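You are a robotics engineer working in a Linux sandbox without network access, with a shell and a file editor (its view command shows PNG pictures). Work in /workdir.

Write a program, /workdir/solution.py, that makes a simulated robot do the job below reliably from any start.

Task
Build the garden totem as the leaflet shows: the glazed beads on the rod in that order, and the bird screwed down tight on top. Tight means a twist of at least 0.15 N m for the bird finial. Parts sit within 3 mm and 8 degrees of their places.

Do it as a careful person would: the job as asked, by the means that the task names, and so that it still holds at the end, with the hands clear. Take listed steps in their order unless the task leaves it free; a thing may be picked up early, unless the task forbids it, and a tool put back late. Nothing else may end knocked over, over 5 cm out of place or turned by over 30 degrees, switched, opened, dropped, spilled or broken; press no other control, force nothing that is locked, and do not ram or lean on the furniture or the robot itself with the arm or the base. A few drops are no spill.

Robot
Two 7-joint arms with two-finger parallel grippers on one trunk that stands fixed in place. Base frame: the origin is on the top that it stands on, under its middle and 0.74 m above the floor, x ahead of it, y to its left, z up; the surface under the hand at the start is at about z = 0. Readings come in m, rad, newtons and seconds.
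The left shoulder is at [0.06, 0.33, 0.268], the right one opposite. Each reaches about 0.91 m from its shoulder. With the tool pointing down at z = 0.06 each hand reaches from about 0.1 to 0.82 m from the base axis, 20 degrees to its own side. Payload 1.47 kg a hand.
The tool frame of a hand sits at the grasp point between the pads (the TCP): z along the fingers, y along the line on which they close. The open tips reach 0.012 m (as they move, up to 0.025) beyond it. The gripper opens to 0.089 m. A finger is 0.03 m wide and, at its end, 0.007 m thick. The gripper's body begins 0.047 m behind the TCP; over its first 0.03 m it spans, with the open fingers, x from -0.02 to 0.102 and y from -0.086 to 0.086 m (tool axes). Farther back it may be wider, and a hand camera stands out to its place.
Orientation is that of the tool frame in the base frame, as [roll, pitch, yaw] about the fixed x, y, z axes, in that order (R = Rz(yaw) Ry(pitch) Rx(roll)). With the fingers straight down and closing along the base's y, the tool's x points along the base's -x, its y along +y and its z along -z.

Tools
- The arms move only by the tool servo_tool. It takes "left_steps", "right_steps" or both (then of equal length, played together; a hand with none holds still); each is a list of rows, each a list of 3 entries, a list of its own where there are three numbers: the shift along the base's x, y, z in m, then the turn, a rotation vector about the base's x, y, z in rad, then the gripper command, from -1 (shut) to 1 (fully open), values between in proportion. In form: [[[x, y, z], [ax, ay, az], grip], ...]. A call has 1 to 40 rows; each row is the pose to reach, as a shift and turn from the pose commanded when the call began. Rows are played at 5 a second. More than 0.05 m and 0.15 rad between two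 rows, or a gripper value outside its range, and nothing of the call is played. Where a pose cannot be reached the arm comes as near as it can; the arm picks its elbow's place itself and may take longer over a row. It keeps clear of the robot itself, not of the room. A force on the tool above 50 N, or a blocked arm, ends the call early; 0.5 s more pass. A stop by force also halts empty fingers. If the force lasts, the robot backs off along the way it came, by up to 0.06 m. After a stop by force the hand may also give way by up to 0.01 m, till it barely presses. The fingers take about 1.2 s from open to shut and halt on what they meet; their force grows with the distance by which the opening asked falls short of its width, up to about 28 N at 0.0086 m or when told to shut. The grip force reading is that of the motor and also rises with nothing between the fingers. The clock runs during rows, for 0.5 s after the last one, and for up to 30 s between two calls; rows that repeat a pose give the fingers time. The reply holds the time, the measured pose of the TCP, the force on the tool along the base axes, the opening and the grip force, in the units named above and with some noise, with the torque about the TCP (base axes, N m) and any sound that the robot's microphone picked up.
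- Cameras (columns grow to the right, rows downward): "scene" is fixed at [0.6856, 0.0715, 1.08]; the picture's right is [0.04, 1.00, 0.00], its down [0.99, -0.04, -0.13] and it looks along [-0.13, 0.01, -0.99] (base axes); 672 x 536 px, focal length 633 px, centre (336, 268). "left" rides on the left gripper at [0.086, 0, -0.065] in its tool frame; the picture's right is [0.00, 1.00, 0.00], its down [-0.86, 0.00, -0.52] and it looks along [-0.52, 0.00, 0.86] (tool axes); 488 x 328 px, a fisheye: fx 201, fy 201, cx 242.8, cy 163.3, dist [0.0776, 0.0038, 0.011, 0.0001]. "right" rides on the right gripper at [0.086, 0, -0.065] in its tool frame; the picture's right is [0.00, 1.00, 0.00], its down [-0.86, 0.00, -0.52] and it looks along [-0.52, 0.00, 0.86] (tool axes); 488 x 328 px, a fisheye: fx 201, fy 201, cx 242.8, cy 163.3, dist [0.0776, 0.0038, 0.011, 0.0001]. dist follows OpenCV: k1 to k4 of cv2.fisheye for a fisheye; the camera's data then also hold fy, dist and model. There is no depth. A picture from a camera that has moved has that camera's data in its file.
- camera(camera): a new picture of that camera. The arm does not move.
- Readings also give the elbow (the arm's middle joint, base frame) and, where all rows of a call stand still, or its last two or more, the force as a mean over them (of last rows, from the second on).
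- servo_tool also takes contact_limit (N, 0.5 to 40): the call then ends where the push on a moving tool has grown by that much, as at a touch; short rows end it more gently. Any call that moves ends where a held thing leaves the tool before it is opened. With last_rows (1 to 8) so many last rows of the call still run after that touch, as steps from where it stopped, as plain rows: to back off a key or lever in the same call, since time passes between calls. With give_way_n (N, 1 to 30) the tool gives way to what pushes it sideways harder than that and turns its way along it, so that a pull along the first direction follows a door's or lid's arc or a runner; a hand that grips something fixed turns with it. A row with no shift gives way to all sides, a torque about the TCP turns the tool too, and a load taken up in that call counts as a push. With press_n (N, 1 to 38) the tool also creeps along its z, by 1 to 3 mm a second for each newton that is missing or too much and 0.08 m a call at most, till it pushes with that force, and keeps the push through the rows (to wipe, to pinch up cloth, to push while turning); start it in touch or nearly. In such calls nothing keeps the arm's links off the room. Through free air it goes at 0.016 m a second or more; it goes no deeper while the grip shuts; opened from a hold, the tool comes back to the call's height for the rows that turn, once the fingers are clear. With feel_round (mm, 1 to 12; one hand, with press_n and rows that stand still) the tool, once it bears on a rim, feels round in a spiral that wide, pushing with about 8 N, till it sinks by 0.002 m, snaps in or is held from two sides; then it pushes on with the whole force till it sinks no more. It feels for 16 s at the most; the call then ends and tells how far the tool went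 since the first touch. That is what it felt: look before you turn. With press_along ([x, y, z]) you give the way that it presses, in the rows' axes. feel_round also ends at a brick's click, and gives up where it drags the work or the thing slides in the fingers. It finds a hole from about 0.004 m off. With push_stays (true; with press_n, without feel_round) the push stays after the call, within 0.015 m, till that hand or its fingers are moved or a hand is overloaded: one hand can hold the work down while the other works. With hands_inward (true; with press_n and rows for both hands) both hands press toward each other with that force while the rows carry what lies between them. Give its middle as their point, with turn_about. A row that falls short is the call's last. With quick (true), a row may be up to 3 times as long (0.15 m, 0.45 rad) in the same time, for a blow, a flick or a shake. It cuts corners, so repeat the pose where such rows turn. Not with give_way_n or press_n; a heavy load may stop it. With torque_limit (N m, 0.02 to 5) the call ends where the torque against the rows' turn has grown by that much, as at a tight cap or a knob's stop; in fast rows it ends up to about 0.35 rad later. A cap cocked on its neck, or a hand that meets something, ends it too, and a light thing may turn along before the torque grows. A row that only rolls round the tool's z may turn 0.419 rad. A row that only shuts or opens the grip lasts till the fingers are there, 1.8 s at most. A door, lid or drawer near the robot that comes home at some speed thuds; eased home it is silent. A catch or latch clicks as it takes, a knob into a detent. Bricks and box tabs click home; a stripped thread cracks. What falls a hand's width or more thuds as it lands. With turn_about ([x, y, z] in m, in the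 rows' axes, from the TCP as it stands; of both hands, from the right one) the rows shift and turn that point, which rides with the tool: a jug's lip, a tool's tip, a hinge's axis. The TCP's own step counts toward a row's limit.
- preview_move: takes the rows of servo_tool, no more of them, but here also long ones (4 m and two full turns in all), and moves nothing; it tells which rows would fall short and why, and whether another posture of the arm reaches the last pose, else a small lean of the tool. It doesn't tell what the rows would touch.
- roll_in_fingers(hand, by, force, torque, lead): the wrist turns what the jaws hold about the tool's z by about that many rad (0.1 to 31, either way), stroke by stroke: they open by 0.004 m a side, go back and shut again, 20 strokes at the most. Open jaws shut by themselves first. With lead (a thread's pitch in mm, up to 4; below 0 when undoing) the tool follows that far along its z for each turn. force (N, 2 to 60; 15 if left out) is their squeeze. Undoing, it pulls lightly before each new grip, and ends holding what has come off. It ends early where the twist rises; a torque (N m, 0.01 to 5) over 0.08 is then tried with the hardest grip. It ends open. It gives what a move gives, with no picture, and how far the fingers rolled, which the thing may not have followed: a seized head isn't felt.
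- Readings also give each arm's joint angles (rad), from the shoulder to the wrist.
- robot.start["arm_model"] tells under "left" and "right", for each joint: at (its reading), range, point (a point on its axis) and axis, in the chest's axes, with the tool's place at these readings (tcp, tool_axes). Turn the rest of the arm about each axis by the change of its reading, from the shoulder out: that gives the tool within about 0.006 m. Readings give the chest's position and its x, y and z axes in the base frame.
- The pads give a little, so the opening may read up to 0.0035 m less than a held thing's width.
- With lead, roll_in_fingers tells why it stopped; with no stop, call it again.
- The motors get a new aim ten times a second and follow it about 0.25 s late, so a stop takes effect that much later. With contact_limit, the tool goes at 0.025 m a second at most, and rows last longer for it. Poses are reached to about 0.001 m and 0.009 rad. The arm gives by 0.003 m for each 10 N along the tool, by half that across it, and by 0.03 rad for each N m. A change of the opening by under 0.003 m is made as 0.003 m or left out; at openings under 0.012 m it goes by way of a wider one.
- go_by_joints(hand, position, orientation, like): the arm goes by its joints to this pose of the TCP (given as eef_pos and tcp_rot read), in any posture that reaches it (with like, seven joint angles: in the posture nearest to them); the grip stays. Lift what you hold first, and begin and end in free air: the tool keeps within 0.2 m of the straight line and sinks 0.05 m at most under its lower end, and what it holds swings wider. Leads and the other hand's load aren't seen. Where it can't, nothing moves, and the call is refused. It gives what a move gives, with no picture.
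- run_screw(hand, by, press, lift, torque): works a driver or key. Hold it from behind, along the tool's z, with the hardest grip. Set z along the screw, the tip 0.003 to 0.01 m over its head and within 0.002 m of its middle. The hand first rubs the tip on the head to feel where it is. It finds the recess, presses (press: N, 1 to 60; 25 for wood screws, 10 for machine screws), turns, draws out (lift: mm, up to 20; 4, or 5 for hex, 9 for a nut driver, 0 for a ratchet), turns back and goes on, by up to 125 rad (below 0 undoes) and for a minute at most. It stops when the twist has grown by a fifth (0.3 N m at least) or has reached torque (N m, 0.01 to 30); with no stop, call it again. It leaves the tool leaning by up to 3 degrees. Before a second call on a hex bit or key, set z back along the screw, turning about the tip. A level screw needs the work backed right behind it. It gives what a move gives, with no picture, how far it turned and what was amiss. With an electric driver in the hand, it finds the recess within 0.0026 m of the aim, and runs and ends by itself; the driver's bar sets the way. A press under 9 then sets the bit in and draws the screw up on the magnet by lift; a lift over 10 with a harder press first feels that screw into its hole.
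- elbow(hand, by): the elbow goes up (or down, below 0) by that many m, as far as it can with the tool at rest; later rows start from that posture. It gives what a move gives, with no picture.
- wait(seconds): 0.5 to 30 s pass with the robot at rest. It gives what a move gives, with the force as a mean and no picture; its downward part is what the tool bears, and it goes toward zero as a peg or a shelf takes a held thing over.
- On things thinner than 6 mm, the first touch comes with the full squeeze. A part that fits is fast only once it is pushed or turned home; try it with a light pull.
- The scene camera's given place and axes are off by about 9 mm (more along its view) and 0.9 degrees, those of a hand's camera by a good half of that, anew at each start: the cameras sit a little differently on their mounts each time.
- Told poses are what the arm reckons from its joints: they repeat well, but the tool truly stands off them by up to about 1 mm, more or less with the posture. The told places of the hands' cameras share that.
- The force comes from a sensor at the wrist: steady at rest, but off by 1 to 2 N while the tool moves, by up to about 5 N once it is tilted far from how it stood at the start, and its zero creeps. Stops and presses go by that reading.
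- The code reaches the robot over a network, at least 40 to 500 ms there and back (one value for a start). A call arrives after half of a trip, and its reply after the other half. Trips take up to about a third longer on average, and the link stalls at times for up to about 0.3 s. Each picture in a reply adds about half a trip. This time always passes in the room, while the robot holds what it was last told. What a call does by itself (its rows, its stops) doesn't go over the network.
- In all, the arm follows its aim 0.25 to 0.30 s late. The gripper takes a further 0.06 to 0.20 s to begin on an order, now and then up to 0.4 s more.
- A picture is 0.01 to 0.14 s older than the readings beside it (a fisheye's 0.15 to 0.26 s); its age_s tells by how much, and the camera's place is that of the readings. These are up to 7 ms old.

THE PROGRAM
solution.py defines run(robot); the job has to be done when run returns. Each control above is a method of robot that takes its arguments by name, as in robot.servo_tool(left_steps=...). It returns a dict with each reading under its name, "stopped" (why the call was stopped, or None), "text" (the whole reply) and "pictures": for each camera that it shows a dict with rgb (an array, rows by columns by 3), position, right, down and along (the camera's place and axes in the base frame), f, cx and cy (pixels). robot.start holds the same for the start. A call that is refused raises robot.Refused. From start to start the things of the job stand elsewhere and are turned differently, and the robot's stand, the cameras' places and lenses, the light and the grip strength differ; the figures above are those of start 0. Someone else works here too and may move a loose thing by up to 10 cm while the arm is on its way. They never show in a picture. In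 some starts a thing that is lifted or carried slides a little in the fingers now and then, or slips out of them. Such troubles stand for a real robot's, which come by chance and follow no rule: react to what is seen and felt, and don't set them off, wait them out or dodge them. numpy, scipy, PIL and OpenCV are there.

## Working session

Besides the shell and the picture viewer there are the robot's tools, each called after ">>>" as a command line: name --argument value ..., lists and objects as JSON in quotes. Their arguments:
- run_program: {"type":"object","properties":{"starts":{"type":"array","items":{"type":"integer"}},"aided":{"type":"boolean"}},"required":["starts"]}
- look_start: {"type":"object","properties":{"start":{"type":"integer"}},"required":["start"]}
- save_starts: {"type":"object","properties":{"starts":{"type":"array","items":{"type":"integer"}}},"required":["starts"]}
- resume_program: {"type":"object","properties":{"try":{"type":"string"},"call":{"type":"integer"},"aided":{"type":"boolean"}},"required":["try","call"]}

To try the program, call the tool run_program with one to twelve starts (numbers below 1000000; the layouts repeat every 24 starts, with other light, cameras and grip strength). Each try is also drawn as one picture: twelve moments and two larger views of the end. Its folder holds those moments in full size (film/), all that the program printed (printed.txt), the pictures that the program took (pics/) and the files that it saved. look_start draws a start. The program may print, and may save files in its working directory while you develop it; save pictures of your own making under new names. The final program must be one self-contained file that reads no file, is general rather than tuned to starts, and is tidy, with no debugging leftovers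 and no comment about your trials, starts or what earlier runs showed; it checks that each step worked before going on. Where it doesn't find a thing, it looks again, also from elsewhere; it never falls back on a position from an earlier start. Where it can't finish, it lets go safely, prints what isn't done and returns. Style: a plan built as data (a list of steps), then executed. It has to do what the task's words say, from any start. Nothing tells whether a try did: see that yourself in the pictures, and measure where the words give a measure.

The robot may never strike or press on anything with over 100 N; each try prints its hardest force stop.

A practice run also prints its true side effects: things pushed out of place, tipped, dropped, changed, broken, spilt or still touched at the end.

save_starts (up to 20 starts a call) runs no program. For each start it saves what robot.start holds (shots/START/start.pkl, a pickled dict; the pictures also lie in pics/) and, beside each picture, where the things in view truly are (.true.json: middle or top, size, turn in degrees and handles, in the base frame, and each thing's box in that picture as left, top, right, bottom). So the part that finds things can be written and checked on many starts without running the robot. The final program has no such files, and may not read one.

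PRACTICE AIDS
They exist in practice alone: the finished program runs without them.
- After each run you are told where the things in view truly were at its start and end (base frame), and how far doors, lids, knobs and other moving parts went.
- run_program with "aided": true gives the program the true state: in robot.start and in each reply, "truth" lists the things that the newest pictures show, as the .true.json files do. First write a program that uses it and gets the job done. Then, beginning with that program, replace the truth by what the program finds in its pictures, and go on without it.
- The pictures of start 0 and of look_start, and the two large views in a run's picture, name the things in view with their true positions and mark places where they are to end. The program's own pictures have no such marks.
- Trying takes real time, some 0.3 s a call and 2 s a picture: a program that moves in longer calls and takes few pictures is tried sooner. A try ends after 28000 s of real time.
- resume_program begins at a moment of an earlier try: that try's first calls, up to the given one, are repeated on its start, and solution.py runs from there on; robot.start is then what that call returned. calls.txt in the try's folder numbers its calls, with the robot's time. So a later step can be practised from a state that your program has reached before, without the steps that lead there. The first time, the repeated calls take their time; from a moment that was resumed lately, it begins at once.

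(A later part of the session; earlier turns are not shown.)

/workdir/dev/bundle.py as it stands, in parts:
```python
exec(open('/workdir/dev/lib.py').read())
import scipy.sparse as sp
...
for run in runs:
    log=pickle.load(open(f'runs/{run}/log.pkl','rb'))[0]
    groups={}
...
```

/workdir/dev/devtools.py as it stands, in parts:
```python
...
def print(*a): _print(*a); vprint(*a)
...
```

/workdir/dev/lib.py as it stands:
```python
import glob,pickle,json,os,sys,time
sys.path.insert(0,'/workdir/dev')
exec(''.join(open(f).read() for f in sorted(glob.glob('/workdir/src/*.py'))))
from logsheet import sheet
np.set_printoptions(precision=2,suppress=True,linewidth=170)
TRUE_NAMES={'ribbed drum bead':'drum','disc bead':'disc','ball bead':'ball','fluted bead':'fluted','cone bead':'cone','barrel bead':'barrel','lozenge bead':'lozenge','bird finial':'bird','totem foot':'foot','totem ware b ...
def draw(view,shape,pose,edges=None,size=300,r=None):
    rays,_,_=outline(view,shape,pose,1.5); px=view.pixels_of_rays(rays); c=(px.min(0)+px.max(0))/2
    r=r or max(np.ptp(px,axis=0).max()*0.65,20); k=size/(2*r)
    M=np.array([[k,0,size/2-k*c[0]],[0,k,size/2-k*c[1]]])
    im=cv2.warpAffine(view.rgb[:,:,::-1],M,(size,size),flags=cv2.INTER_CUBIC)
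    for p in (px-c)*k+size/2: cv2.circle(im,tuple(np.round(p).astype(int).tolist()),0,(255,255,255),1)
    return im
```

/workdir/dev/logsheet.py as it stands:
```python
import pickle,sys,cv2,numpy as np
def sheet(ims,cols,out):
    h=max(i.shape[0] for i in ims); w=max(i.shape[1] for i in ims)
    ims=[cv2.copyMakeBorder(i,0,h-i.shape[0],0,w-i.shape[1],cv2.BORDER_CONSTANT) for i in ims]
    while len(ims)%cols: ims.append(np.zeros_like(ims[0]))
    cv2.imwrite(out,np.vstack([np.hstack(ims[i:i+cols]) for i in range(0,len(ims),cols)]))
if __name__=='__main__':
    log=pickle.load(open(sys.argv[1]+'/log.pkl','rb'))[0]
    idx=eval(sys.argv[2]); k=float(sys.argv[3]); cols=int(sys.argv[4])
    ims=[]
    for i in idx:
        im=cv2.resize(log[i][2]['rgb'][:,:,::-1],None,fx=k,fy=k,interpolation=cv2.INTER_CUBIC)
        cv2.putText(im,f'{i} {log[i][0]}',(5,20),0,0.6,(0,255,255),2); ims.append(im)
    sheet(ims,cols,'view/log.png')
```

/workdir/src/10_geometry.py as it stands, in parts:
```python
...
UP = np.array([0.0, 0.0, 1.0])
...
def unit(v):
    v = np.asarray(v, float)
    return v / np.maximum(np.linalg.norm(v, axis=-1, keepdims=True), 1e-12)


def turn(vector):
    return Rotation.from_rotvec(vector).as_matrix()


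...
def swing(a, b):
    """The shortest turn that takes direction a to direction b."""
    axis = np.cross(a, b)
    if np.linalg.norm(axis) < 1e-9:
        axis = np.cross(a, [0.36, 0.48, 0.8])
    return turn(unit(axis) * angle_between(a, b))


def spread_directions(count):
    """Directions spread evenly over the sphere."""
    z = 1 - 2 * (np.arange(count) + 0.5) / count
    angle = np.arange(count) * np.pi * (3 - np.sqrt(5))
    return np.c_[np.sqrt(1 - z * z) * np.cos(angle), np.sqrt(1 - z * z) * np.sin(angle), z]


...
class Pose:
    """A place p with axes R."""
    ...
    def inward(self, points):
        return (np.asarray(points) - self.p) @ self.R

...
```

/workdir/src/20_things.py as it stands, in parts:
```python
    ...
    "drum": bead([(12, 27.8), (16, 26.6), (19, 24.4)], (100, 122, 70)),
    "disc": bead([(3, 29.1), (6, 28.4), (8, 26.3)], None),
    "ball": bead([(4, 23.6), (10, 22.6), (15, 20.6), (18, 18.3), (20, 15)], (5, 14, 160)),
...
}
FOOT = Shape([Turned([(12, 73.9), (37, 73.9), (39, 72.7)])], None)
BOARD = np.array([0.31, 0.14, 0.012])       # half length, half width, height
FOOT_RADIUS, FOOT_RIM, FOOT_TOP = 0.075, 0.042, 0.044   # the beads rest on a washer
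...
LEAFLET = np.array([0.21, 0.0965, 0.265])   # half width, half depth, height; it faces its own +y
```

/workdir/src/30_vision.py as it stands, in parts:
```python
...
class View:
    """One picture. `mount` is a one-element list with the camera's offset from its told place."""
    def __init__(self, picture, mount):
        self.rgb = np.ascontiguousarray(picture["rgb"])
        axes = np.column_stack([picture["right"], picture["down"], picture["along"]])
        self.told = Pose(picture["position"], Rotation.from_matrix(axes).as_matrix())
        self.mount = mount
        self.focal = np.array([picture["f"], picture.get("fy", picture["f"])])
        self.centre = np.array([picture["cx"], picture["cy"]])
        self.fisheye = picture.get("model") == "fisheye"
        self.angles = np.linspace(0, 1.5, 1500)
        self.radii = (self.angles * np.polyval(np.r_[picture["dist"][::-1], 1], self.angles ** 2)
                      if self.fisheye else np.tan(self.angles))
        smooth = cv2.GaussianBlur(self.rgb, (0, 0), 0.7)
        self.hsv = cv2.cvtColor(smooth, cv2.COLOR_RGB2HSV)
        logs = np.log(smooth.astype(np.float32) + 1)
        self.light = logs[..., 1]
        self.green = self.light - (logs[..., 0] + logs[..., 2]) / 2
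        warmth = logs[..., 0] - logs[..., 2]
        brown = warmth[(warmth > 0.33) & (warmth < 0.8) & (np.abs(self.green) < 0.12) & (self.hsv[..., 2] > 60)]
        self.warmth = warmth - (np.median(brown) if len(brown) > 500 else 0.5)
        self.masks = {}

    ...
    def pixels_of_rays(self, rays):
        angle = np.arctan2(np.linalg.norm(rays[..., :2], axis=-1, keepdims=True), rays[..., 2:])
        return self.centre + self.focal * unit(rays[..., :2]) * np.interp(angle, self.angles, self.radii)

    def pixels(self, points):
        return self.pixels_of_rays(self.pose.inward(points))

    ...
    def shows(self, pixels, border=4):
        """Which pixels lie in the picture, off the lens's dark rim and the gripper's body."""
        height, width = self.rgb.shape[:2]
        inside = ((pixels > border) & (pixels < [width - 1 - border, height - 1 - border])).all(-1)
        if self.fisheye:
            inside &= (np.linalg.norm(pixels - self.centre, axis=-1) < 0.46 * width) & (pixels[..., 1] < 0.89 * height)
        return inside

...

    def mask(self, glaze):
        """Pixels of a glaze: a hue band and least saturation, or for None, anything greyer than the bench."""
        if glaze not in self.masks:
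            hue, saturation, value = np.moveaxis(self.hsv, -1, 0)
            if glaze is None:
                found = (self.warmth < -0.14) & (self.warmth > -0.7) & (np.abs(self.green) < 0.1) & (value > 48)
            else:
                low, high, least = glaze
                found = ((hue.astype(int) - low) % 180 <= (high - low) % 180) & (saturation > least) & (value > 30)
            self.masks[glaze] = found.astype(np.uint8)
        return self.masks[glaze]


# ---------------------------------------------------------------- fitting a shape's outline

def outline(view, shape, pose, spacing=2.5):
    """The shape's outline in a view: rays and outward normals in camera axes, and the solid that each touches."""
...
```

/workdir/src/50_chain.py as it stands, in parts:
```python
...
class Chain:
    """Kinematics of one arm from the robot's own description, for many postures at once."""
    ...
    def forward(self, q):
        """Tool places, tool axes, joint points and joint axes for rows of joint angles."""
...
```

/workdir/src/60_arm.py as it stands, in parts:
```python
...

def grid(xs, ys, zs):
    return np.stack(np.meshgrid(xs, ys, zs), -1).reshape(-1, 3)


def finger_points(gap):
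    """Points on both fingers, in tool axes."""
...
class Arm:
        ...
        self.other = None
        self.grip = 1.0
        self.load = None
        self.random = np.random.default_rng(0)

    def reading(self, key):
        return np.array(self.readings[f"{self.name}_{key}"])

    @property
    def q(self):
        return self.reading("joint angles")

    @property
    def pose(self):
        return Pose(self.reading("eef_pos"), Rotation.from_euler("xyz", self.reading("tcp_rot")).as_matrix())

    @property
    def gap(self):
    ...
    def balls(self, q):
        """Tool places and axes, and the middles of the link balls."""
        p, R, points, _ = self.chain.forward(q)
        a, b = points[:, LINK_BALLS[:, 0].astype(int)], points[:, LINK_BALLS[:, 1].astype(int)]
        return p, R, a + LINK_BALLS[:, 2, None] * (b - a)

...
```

View /workdir/view/log.png

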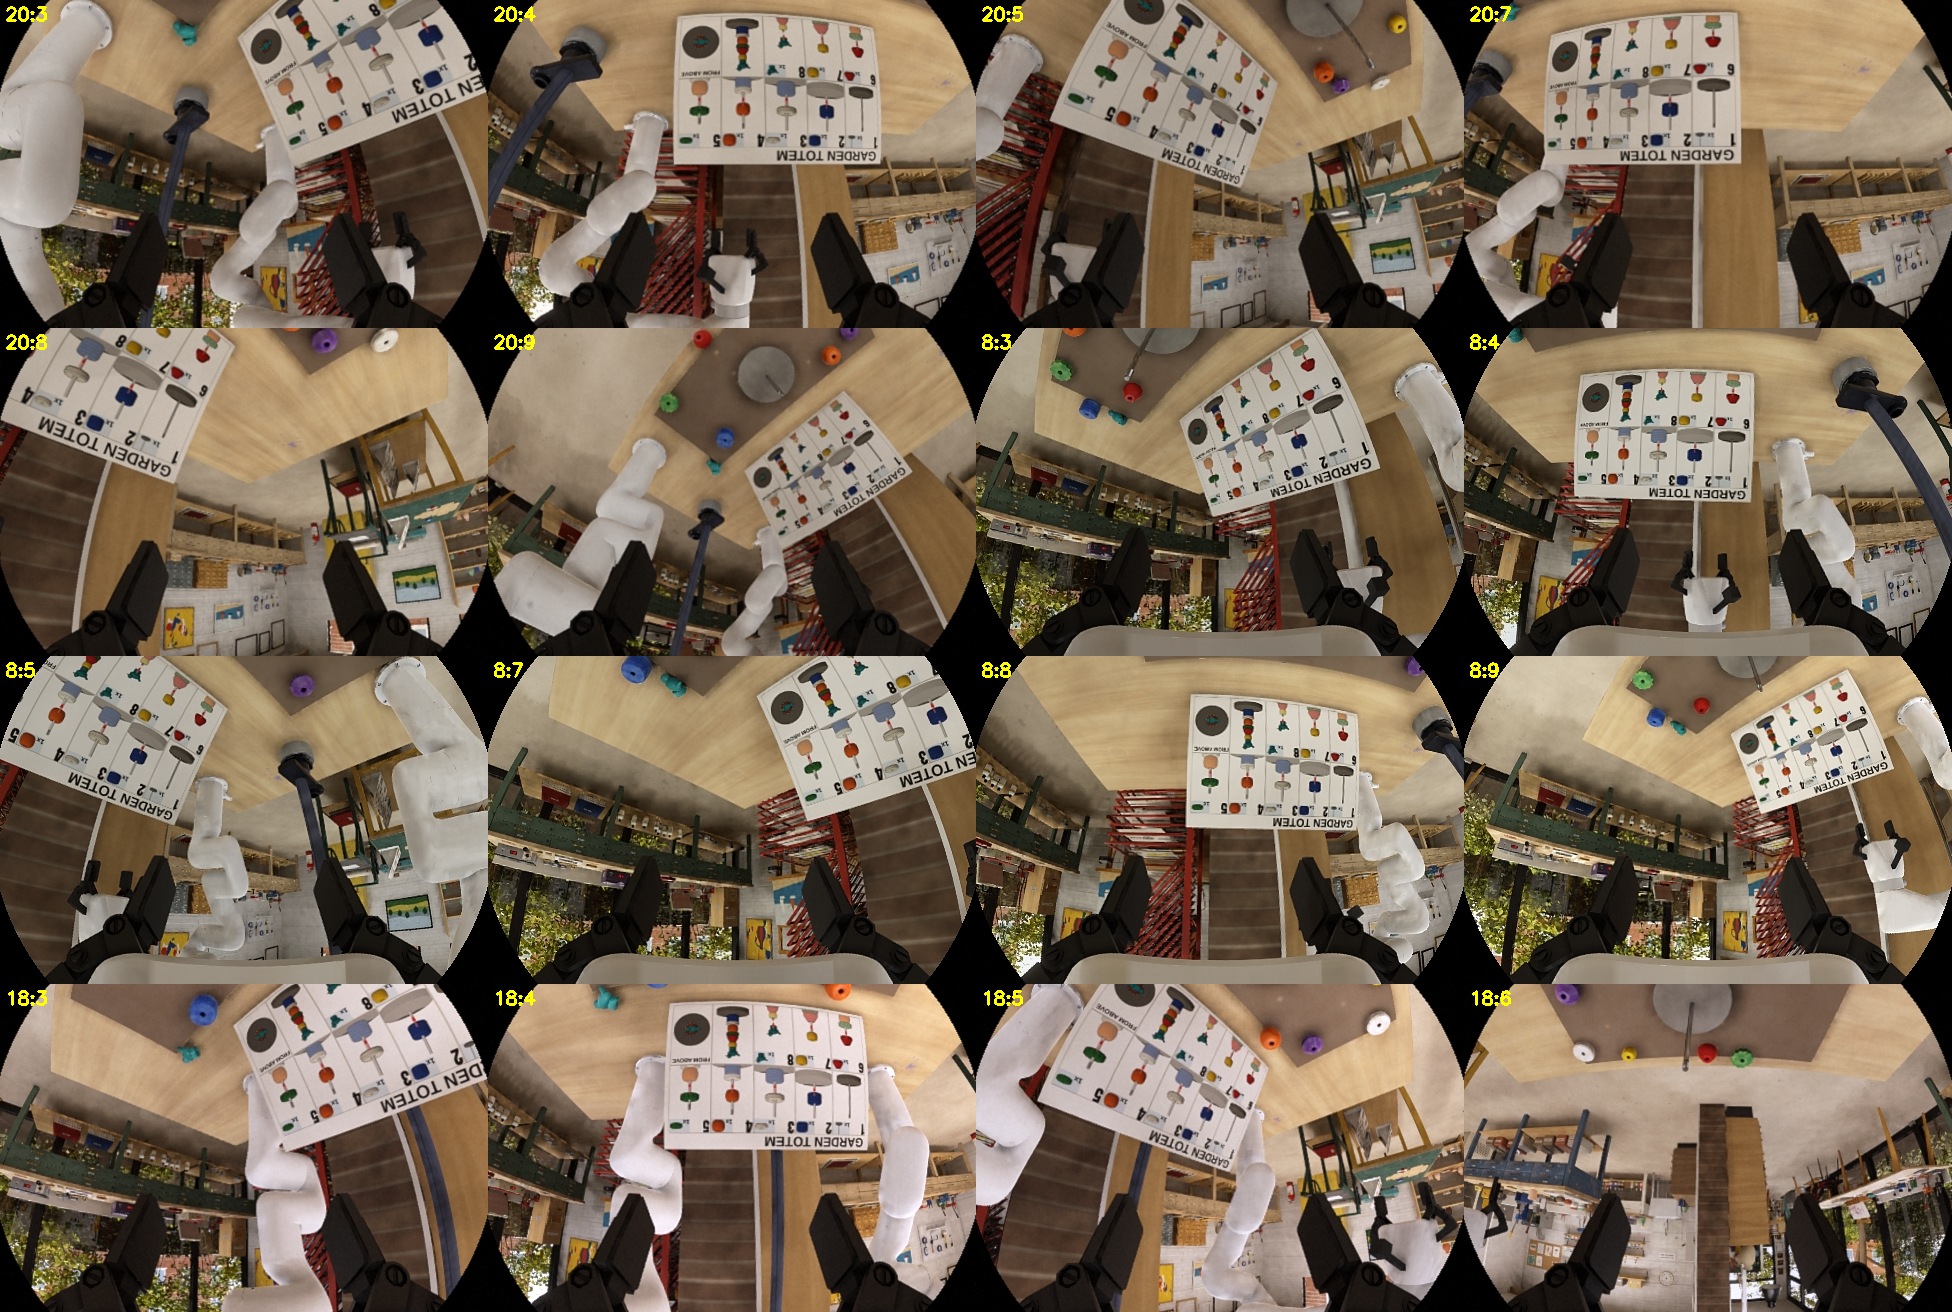

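```bash
cd /workdir && cat > dev/mosaic.py <<'EOF'
exec(open('/workdir/dev/lib.py').read())
ims=[]
for run in sys.argv[1:]:
    log=pickle.load(open(f'runs/{run}/log.pkl','rb'))[0]
    xs=np.arange(-.4,1.3,.003); ys=np.arange(-.9,.9,.003); X,Y=np.meshgrid(xs,ys,indexing='ij'); P=np.stack([X,Y,0*X],-1)
    st=[]
    for tag,c,p,r,T in log:
        v=View(p,[Pose([0,0,0])]); px=v.pixels(P); ok=v.shows(px)&(v.pose.inward(P)[...,2]>0)
        im=cv2.remap(v.rgb,px[...,0].astype('f4'),px[...,1].astype('f4'),1).astype(float); ok&=im.max(-1)>40; im[~ok]=np.nan; st.append(im)
    im=np.nan_to_num(np.nanmedian(st,0)).astype('u1')[:,:,::-1].copy()
    for x in np.arange(-.4,1.3,.1): cv2.line(im,(0,int((x+.4)/.003)),(8,int((x+.4)/.003)),(0,0,255)); cv2.putText(im,'%.1f'%x,(8,int((x+.4)/.003)+4),0,.35,(0,0,255))
    for y in np.arange(-.9,.9,.1): cv2.line(im,(int((y+.9)/.003),0),(int((y+.9)/.003),8),(0,0,255)); cv2.putText(im,'%.1f'%y,(int((y+.9)/.003)-10,18),0,.35,(0,0,255))
    ims.append(im)
sheet(ims,3,'view/log.png')
EOF
python3 dev/mosaic.py 012_start20 012_start8 012_start18 2>/dev/null
```

```text
(no output)
```

View /workdir/view/log.png

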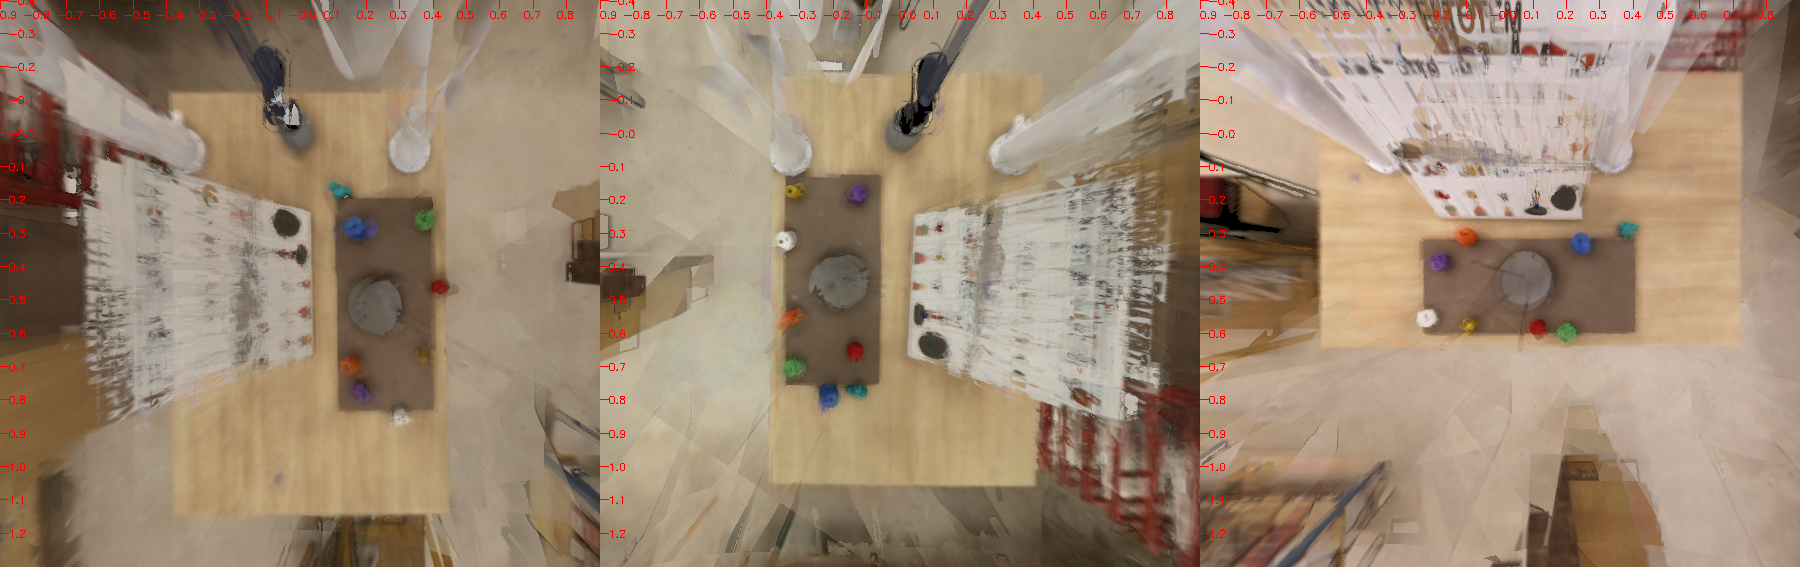

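```bash
cd /workdir
cat > dev/links.py <<'EOF'
exec(open('/workdir/dev/lib.py').read())
# a, b, share, axis joint, offset, radius
B=np.array(eval(open('dev/balls.txt').read()))
ims=[]
for run,i in eval(sys.argv[1]):
    L=pickle.load(open(f'runs/{run}/log.pkl','rb')); log,S=L[0],L[3]
    tag,c,p,r,T=log[i]; v=View(p,[Pose([0,0,0])]); k=1.5 if c!='scene' else 1.1
    im=cv2.resize(v.rgb[:,:,::-1],None,fx=k,fy=k,interpolation=cv2.INTER_CUBIC)
    for h in('left','right'):
        ch=Chain(S['arm_model'][h],np.array(S['chest position'])); q=np.array(r[h+'_joint angles'])
        _,_,pts,ax=ch.forward(q[None]); pts,ax=pts[0],ax[0]*ch.axes[0,2]
        if not ims: print(h,q,ch.axes[0],pts)
        for a,b,s,j,o,rad in B:
            C=pts[int(a)]+s*(pts[int(b)]-pts[int(a)])+o*ax[int(j)]*float(sys.argv[2] if h=='left' else sys.argv[3])
            d=v.pose.inward(C)
            if d[2]<.05 or np.linalg.norm(d)<rad*1.5: continue
            F=swing(UP,unit(d)); al=np.arcsin(rad/np.linalg.norm(d)); t=np.linspace(0,6.3,50)
            px=v.pixels_of_rays(np.c_[np.sin(al)*np.cos(t),np.sin(al)*np.sin(t),np.full(50,np.cos(al))]@F.T)
            cv2.polylines(im,[(px*k).astype('i4')],True,(0,0,255) if o else (255,0,0),1)
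    ims.append(im)
sheet(ims,3,'view/log.png')
EOF
cat > dev/balls.txt <<'EOF'
[(0,2,0,1,0,.065),(0,2,0,1,.08,.06),(0,2,.25,1,.065,.055),(0,2,.55,1,0,.058),(0,2,.95,1,0,.052),
(3,4,0,3,0,.055),(3,4,0,3,.06,.055),(3,4,.25,3,.04,.055),(3,4,.5,3,0,.055),(3,4,.75,3,0,.05),(3,4,1,3,0,.05),(5,6,0,5,.05,.045),(5,6,.6,5,0,.055),(5,6,1,5,0,.045)]
EOF
python3 dev/links.py "[('012_start18',4),('012_start18',3),('012_start20',4),('012_start20',9),('012_start8',4),('012_start8',5)]" 1 1
```

```text
left [ 1.08  0.12 -0.71  1.4   0.33  2.21  0.47] [ 0.  0. -1.] [[0.06 0.33 0.27]
 [0.06 0.33 0.27]
 [0.08 0.3  0.56]
 [0.12 0.28 0.55]
 [0.43 0.15 0.66]
 [0.43 0.15 0.66]
 [0.43 0.12 0.54]]
right [-0.82 -0.41  0.78  1.87  0.28  1.57 -2.23] [0. 0. 1.] [[ 0.06 -0.33  0.27]
 [ 0.06 -0.33  0.27]
 [-0.02 -0.25  0.54]
 [ 0.03 -0.25  0.55]
 [ 0.37 -0.25  0.63]
 [ 0.37 -0.25  0.63]
 [ 0.45 -0.26  0.53]]
```

View /workdir/view/log.png

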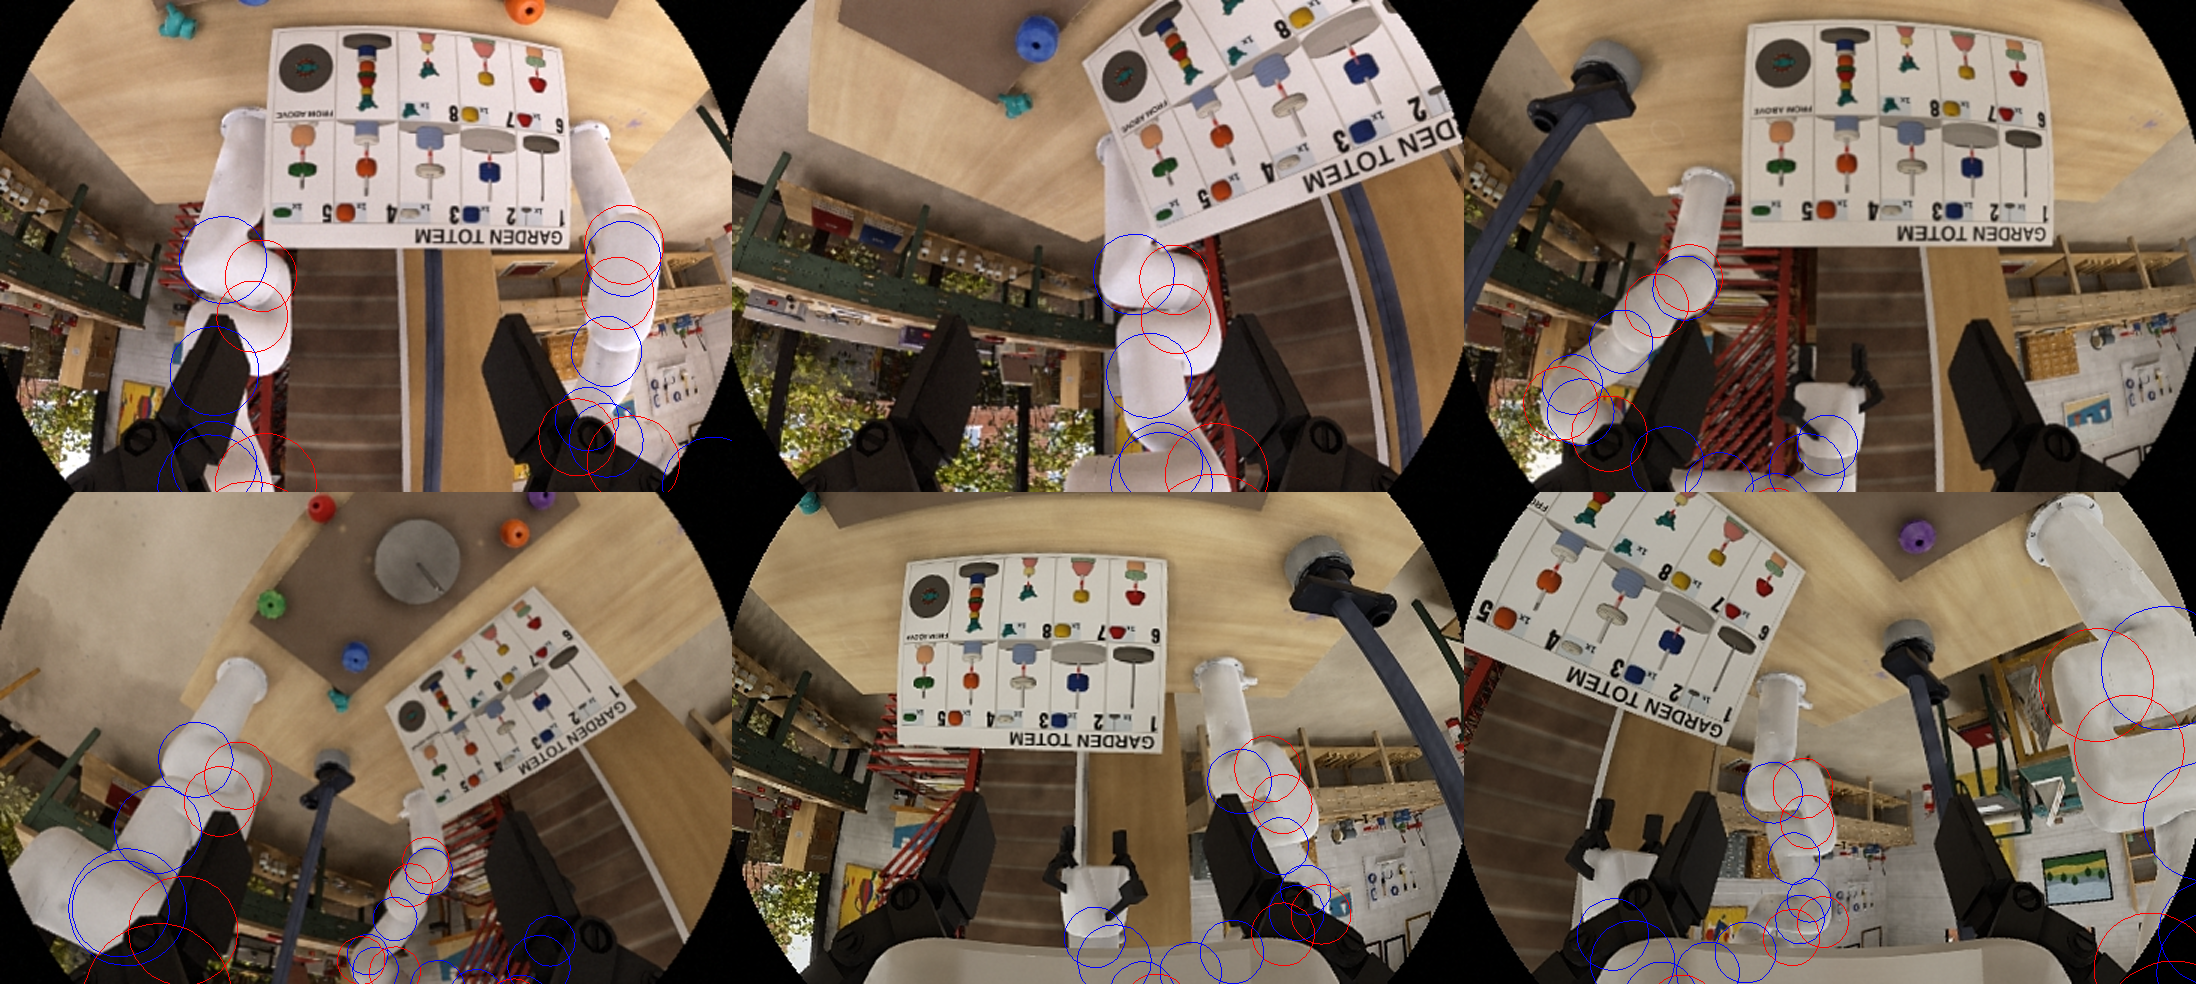

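```bash
cd /workdir && cat > dev/balls.txt <<'EOF'
[(0,2,0,1,0,.06),(0,2,0,1,.068,.058),(0,2,.2,1,.068,.058),(0,2,.4,1,.05,.06),(0,2,.45,1,0,.06),(0,2,.7,1,0,.05),(0,2,.9,1,-.01,.055),
(3,4,0,3,0,.055),(3,4,0,3,-.065,.055),(3,4,.2,3,-.06,.065),(3,4,.38,3,-.02,.065),(3,4,.55,3,0,.058),(3,4,.7,3,0,.055),(3,4,.85,5,.04,.055),(3,4,1,5,.045,.05),(5,6,0,5,-.02,.05),(5,6,.55,5,0,.058),(5,6,1,5,0,.045)]
EOF
python3 - <<'EOF'
import pickle
for r in('012_start18','012_start20','005_start7','007_start1'):
    log=pickle.load(open(f'runs/{r}/log.pkl','rb'))[0]; print(r,[e[1] for e in log[:3]])
EOF
python3 dev/links.py "[('012_start18',0),('011_start13',0),('011_start14',0),('005_start7',0),('005_start23',0),('007_start1',10)]" 1 1
```

```text
012_start18 ['scene', 'right', 'left']
012_start20 ['scene', 'right', 'left']
005_start7 ['scene', 'right', 'left']
007_start1 ['scene', 'right', 'left']
left [ 1.03 -0.8  -0.57  2.21 -0.4   1.64 -2.56] [ 0.  0. -1.] [[ 0.06  0.33  0.27]
 [ 0.06  0.33  0.27]
 [-0.05  0.51  0.47]
 [-0.01  0.5   0.5 ]
 [ 0.29  0.34  0.6 ]
 [ 0.29  0.34  0.6 ]
 [ 0.35  0.3   0.5 ]]
right [-0.7   0.71  1.03  1.41 -0.61  1.36 -2.8 ] [0. 0. 1.] [[ 0.06 -0.33  0.27]
 [ 0.06 -0.33  0.27]
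 [ 0.21 -0.45  0.49]
 [ 0.25 -0.43  0.47]
 [ 0.59 -0.36  0.46]
 [ 0.59 -0.36  0.46]
 [ 0.67 -0.33  0.37]]
```

View /workdir/view/log.png

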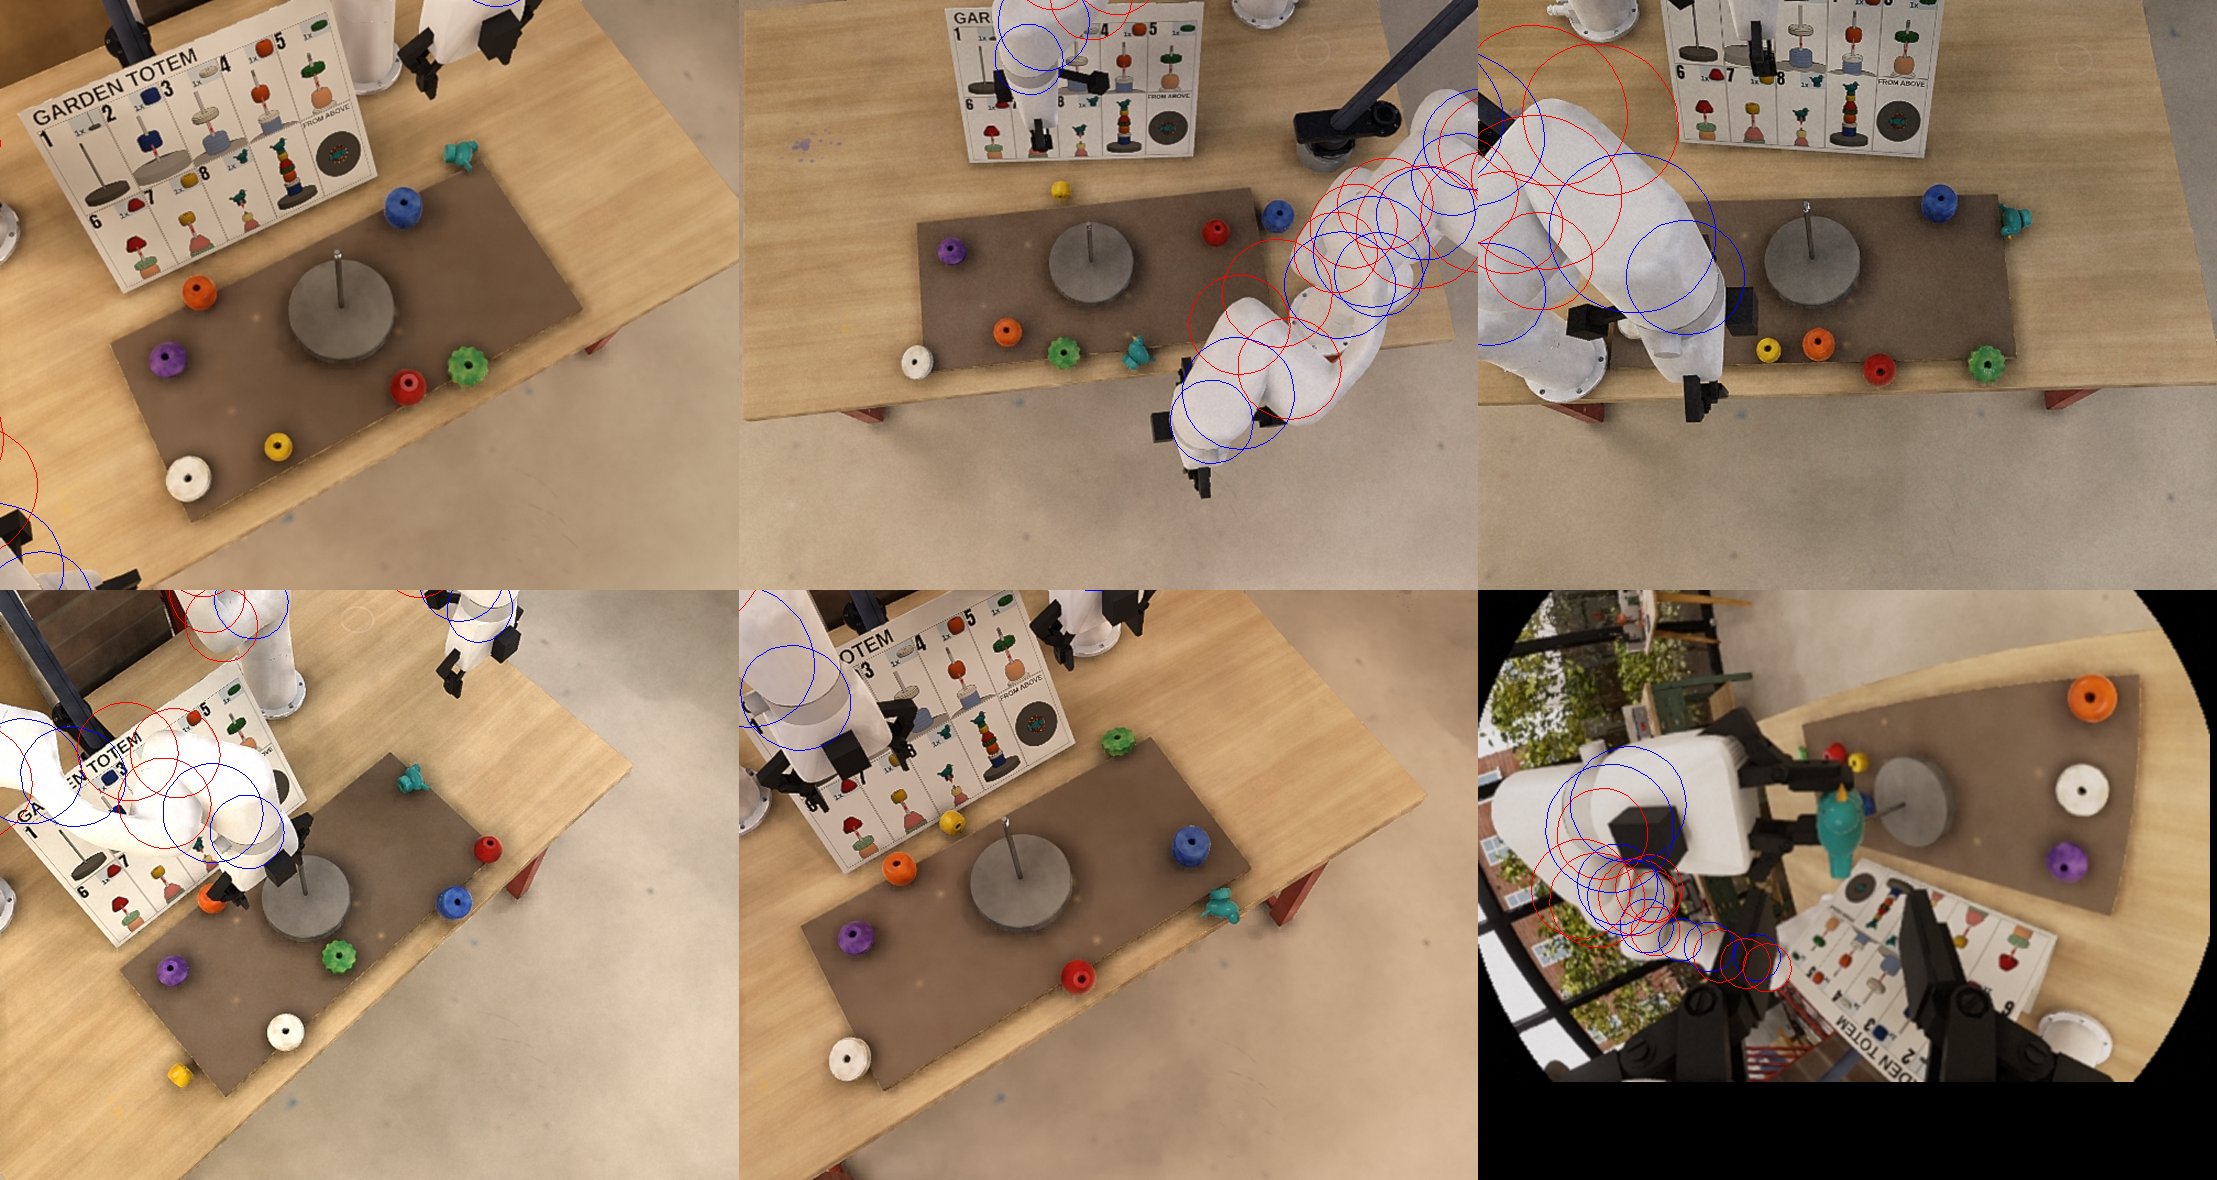

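```bash
cd /workdir && python3 - <<'EOF'
s=open('src/30_vision.py').read()
old=s[s.index("        self.light = logs[..., 1]"):s.index("    @property\n    def pose(self):")]
new='''        light, warmth = logs[..., 1], logs[..., 0] - logs[..., 2]
        plain = np.abs(light - (logs[..., 0] + logs[..., 2]) / 2) < 0.11
        brown = plain & (warmth > 0.33) & (warmth < 0.85) & (self.hsv[..., 2] > 60)
        warmth -= np.median(warmth[brown]) if brown.sum() > 500 else 0.5
        bench = plain & (np.abs(warmth) < 0.14) & (self.hsv[..., 2] > 40)
        light = light - (np.percentile(light[bench], 92) if bench.sum() > 500 else 5.2)
        grey = plain & (warmth < -0.14) & (warmth > -0.7) & (self.hsv[..., 2] > 48)
        self.masks = {"bench": bench, "wood": bench & (light > -0.42), "board": bench & (light <= -0.42),
                      "grey": grey, "white": grey & (light > -0.38), "stone": grey & (light < -0.2)}

'''
s=s.replace(old,new)
old=s[s.index("    def mask(self, glaze):"):s.index("\n\n# ---------------------------------------------------------------- fitting")]
new='''    def mask(self, glaze):
        """Pixels of a named kind of surface, or of a hue band with a least saturation."""
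        if glaze not in self.masks:
            hue, saturation, value = np.moveaxis(self.hsv, -1, 0)
            low, high, least = glaze
            self.masks[glaze] = ((hue.astype(int) - low) % 180 <= (high - low) % 180) & (saturation > least) & (value > 30)
        return self.masks[glaze].view(np.uint8)

    def finds(self, glaze, points):
        """Which points lie on pixels of a glaze."""
        pixels = self.pixels(points)
        shown = self.shows(pixels)
        at = np.rint(pixels * shown[..., None]).astype(int)
        return shown & (self.mask(glaze)[at[..., 1], at[..., 0]] > 0)
'''
s=s.replace(old,new)
open('src/30_vision.py','w').write(s)
s=open('src/20_things.py').read()
s=s.replace("(8, 26.3)], None)",'(8, 26.3)], "grey")').replace("(39, 72.7)])], None)",'(39, 72.7)])], "grey")')
s=s.replace("BOARD = np","BENCH_BACK = 0.635                          # from the board's middle; furniture stands behind it\nBOARD = np")
open('src/20_things.py','w').write(s)
EOF
cat > src/35_survey.py <<'EOF'


# ---------------------------------------------------------------- finding the board, the leaflet and the foot

def flat_pose(x, y, yaw):
    return Pose([x, y, 0], turn([0, 0, yaw]))


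def rectangle_rim(middle, half_a, half_b):
    """Points round a rectangle, and the outward direction at each."""
    points, outward = [], []
    for out, along in ((half_a, half_b), (half_b, half_a)):
        share = np.linspace(-0.88, 0.88, int(np.linalg.norm(along) / 0.02))[:, None]
        for side in (-1, 1):
            points.append(middle + side * np.array(out) + share * along)
            outward.append(np.tile(side * unit(out), (len(share), 1)))
    return np.vstack(points), np.vstack(outward)


CIRCLE = np.c_[np.cos(np.arange(24) * np.pi / 12), np.sin(np.arange(24) * np.pi / 12), np.zeros(24)]
RIMS = {   # rim points, outward directions, what lies inside the rim, what lies outside it
    "board": (*rectangle_rim(UP * BOARD[2], BOARD * [1, 0, 0], BOARD * [0, 1, 0]), "board", "wood"),
    "leaflet": (*rectangle_rim(UP * LEAFLET[2] / 2, LEAFLET * [1, 0, 0], LEAFLET * [0, -1, 0.5]), "white", "bench"),
    "foot": (CIRCLE * FOOT_RADIUS + UP * 0.03, CIRCLE, "stone", "board"),
}


def find_rim(name, views, about, spans, step, finest):
    """Search a grid of places round a pose, ever finer, for a thing's rim; gives its pose and the rim's share seen."""
    rim, outward, inner, outer = RIMS[name]
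    arm = np.abs(rim[:, 0]).max()
    while True:
        steps = np.array([step, step, 1.5 * step / arm])
        counts = np.ceil(np.array(spans) / steps - 1e-6)
        places = grid(*[np.arange(-n, n + 1) * size for n, size in zip(counts, steps)])
        turns = about.R @ turn(places[:, 2:] * UP)
        middles = about.outward(places * [1, 1, 0])[:, None]
        inside, outside = (middles + (rim + side * max(0.8 * step, finest) * outward) @ turns.transpose(0, 2, 1)
                           for side in (-1, 1))
        score = sum((view.finds(inner, inside) & view.finds(outer, outside)).mean(1) for view in views)
        best = places[np.argmax(score)]
        near = (np.abs(places - best) <= 2.1 * steps).all(1) & (score >= 0.95 * score.max())
        about = about @ flat_pose(*places[near].mean(0))
        if step < 0.6 * finest:
            return about, score.max()
        spans, step = 1.5 * steps * (counts > 0), step / 2
EOF
python3 - <<'EOF'
s=open('/workdir/src/60_arm.py').read()
g='''def grid(xs, ys, zs):
    return np.stack(np.meshgrid(xs, ys, zs), -1).reshape(-1, 3)


'''
s=s.replace(g,''); open('/workdir/src/60_arm.py','w').write(s)
s=open('/workdir/src/10_geometry.py').read()
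s=s.replace("def spread_directions",g+"def spread_directions"); open('/workdir/src/10_geometry.py','w').write(s)
EOF
cat > dev/t_survey.py <<'EOF'
exec(open('/workdir/dev/lib.py').read())
def err(P,t,off=0,mod=360): return np.r_[(P.p[:2]-t['centre'][:2])*1e3,(np.degrees(np.arctan2(P.R[1,0],P.R[0,0]))-t['yaw']-off+mod/2)%mod-mod/2].round(0)
ims=[]
for s in eval(sys.argv[1]):
    if s==2: continue
    S=pickle.load(open(f'shots/{s}/start.pkl','rb')); T={}
    for c in('left','right','scene'):
        for t in json.load(open(f'shots/{s}/pics/000_{c}.true.json'))['things']: T[TRUE_NAMES[t['name']]]=t
    vs=[View(p,[Pose([0,0,0])]) for p in S['pictures'].values()]; t0=time.time()
    B,sb=find_rim('board',vs,flat_pose(.5,0,0),(.25,.35,np.pi/2),.035,.012); t1=time.time()
    L=[find_rim('leaflet',vs,B@flat_pose(0,0,a)@flat_pose(0,-.32,0),(.15,.12,.4),.025,.012) for a in(0,np.pi)]; L.sort(key=lambda a:-a[1])
    F,sf=find_rim('foot',vs,B,(.25,.1,0),.02,.012)
    print(s,err(B,T['board'],0,180),round(sb,2),'|',err(L[0][0],T['leaflet'],180) if 'leaflet' in T else L[0][0].p,round(L[0][1],2),round(L[1][1],2),'|',err(F,T['foot'])[:2],round(sf,2),'t %.1f %.1f'%(t1-t0,time.time()-t1))
    for v in vs[:1]:
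        im=np.zeros_like(v.rgb)
        for k,c in(('wood',(120,180,220)),('board',(30,60,110)),('stone',(110,110,110)),('white',(255,255,255))): im[v.mask(k)>0]=c
        ims.append(cv2.resize(im,None,fx=.5,fy=.5))
sheet(ims[:24],6,'view/log.png')
EOF
python3 dev/t_survey.py "range(40)"
```

```text
0 [-7.  4.  0.] 1.11 | [ 0.73 -0.11  0.  ] 0.56 0.19 | [-4.  7.] 2.0 t 0.5 0.1
1 [-5. -4.  1.] 1.55 | [ 559.   29. -177.] 0.61 0.44 | [-5. -5.] 2.0 t 0.4 0.1
3 [ 1. -9. -1.] 0.95 | [-3. -6.  0.] 1.14 0.33 | [-2. -9.] 2.0 t 0.4 0.1
4 [-0.  7. -0.] 2.11 | [4. 8. 1.] 1.25 0.72 | [2. 2.] 2.92 t 0.4 0.1
5 [-7.  4.  1.] 1.86 | [557. -37. 178.] 0.81 0.61 | [-5. -3.] 2.38 t 0.4 0.1
6 [-1. 11.  0.] 2.16 | [ 0.  9. -0.] 0.78 0.78 | [-1.  3.] 2.96 t 0.4 0.1
7 [-1.  6.  0.] 1.59 | [ 555.  -65. -179.] 0.58 0.5 | [-2.  8.] 2.5 t 0.4 0.1
8 [ 0.  4. -1.] 1.57 | [ 2.  7. -0.] 1.03 0.47 | [-1.  3.] 2.62 t 0.4 0.1
9 [-5.  3. -0.] 2.07 | [-10.   7.   0.] 1.33 0.56 | [-5.  2.] 2.71 t 0.4 0.1
10 [ 0. -2. -0.] 2.2 | [ 4. -3.  1.] 0.97 0.75 | [2. 1.] 2.88 t 0.4 0.1
11 [-8. -7. -1.] 1.2 | [-9. -0. -1.] 0.61 0.33 | [-6. -9.] 1.88 t 0.4 0.1
12 [-4. -0.  0.] 1.75 | [-6.  2. -0.] 1.25 0.64 | [-5. -0.] 2.54 t 0.4 0.1
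13 [ 0. -1. -0.] 1.66 | [ 7.  7. -0.] 1.25 0.53 | [ 3. -1.] 2.83 t 0.4 0.1
14 [-9. -5.  2.] 1.16 | [-2. -5. -0.] 1.06 0.61 | [-7. -7.] 2.92 t 0.5 0.2
15 [-9.  1.  0.] 1.61 | [ 8.  4. -0.] 1.08 0.72 | [ 4. -3.] 2.75 t 0.4 0.1
16 [-2. -6.  0.] 1.95 | [  2. -18.  -0.] 0.97 0.64 | [ 0. -6.] 2.75 t 0.4 0.1
17 [-6.  6. -1.] 2.02 | [555.  70. 178.] 0.78 0.64 | [-6. -2.] 2.83 t 0.4 0.1
18 [  6. -13.   1.] 1.14 | [ 587.   92. -178.] 0.56 0.56 | [ -1. -14.] 1.79 t 0.5 0.1
19 [-10.  -4.  -1.] 1.34 | [-1.  2.  2.] 1.28 0.56 | [ -0. -14.] 2.17 t 0.5 0.1
20 [ 0. -1.  1.] 1.36 | [-5. -8.  1.] 0.81 0.53 | [-2. -4.] 2.12 t 0.4 0.1
21 [-3. 11. -0.] 1.57 | [ 545.  -38. -180.] 0.56 0.53 | [-3.  6.] 2.21 t 0.5 0.1
22 [-2. -5.  0.] 1.75 | [-3. -8. -1.] 0.94 0.56 | [ 1. -4.] 2.88 t 0.4 0.1
23 [-8. 14. -0.] 1.89 | [4. 4. 0.] 0.67 0.61 | [-3.  4.] 2.67 t 0.4 0.1
24 [ 8. -5.  0.] 1.77 | [ 586. -138.  179.] 0.81 0.61 | [ 7. -6.] 2.79 t 0.4 0.1
25 [3. 6. 1.] 2.02 | [14.  5. -1.] 0.94 0.64 | [18.  6.] 2.75 t 0.4 0.1
26 [-9.  0. -0.] 2.09 | [-10.   0.   1.] 1.25 0.94 | [-8. -2.] 2.79 t 0.4 0.1
27 [-5. -8.  0.] 1.86 | [17.  2.  2.] 0.86 0.75 | [1. 0.] 2.21 t 0.4 0.1
28 [-12.   8.  -0.] 1.8 | [ 558.  215. -179.] 0.86 0.61 | [-7. -2.] 2.33 t 0.4 0.1
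29 [  1. -11.   0.] 2.0 | [ 10. -24.   1.] 1.0 0.58 | [  3. -10.] 2.46 t 0.4 0.1
30 [-8.  6.  1.] 1.89 | [-1.  4.  1.] 0.81 0.72 | [-3.  9.] 2.29 t 0.4 0.1
31 [-1. -3. -1.] 1.25 | [ 2. -3.  0.] 0.58 0.56 | [-9. -7.] 1.83 t 0.4 0.1
32 [33. -6.  1.] 0.98 | [19. -9.  2.] 0.69 0.64 | [-0. -7.] 2.21 t 0.4 0.1
33 [-1.  3.  0.] 1.89 | [4. 2. 1.] 1.33 0.81 | [-6.  3.] 2.88 t 0.4 0.1
34 [19.  6. -0.] 1.05 | [ 3. 11.  0.] 0.64 0.36 | [4. 8.] 1.83 t 0.4 0.1
35 [-3.  2.  0.] 1.73 | [ 2. -0.  1.] 0.81 0.67 | [-1. -4.] 2.83 t 0.4 0.1
36 [-7. -5. -0.] 2.23 | [-8. -3.  2.] 1.28 0.89 | [-7. -5.] 2.88 t 0.5 0.1
37 [-3. -3. -0.] 1.77 | [ 1. -1. -0.] 1.11 0.56 | [-1. -2.] 2.88 t 0.5 0.1
38 [ 1. -2.  0.] 1.27 | [-7. -3.  0.] 0.97 0.56 | [-0. -2.] 2.96 t 0.5 0.1
39 [ 7. -0. -1.] 1.61 | [ 2. -0.  1.] 1.22 0.78 | [ 1. -5.] 2.75 t 0.5 0.1
```

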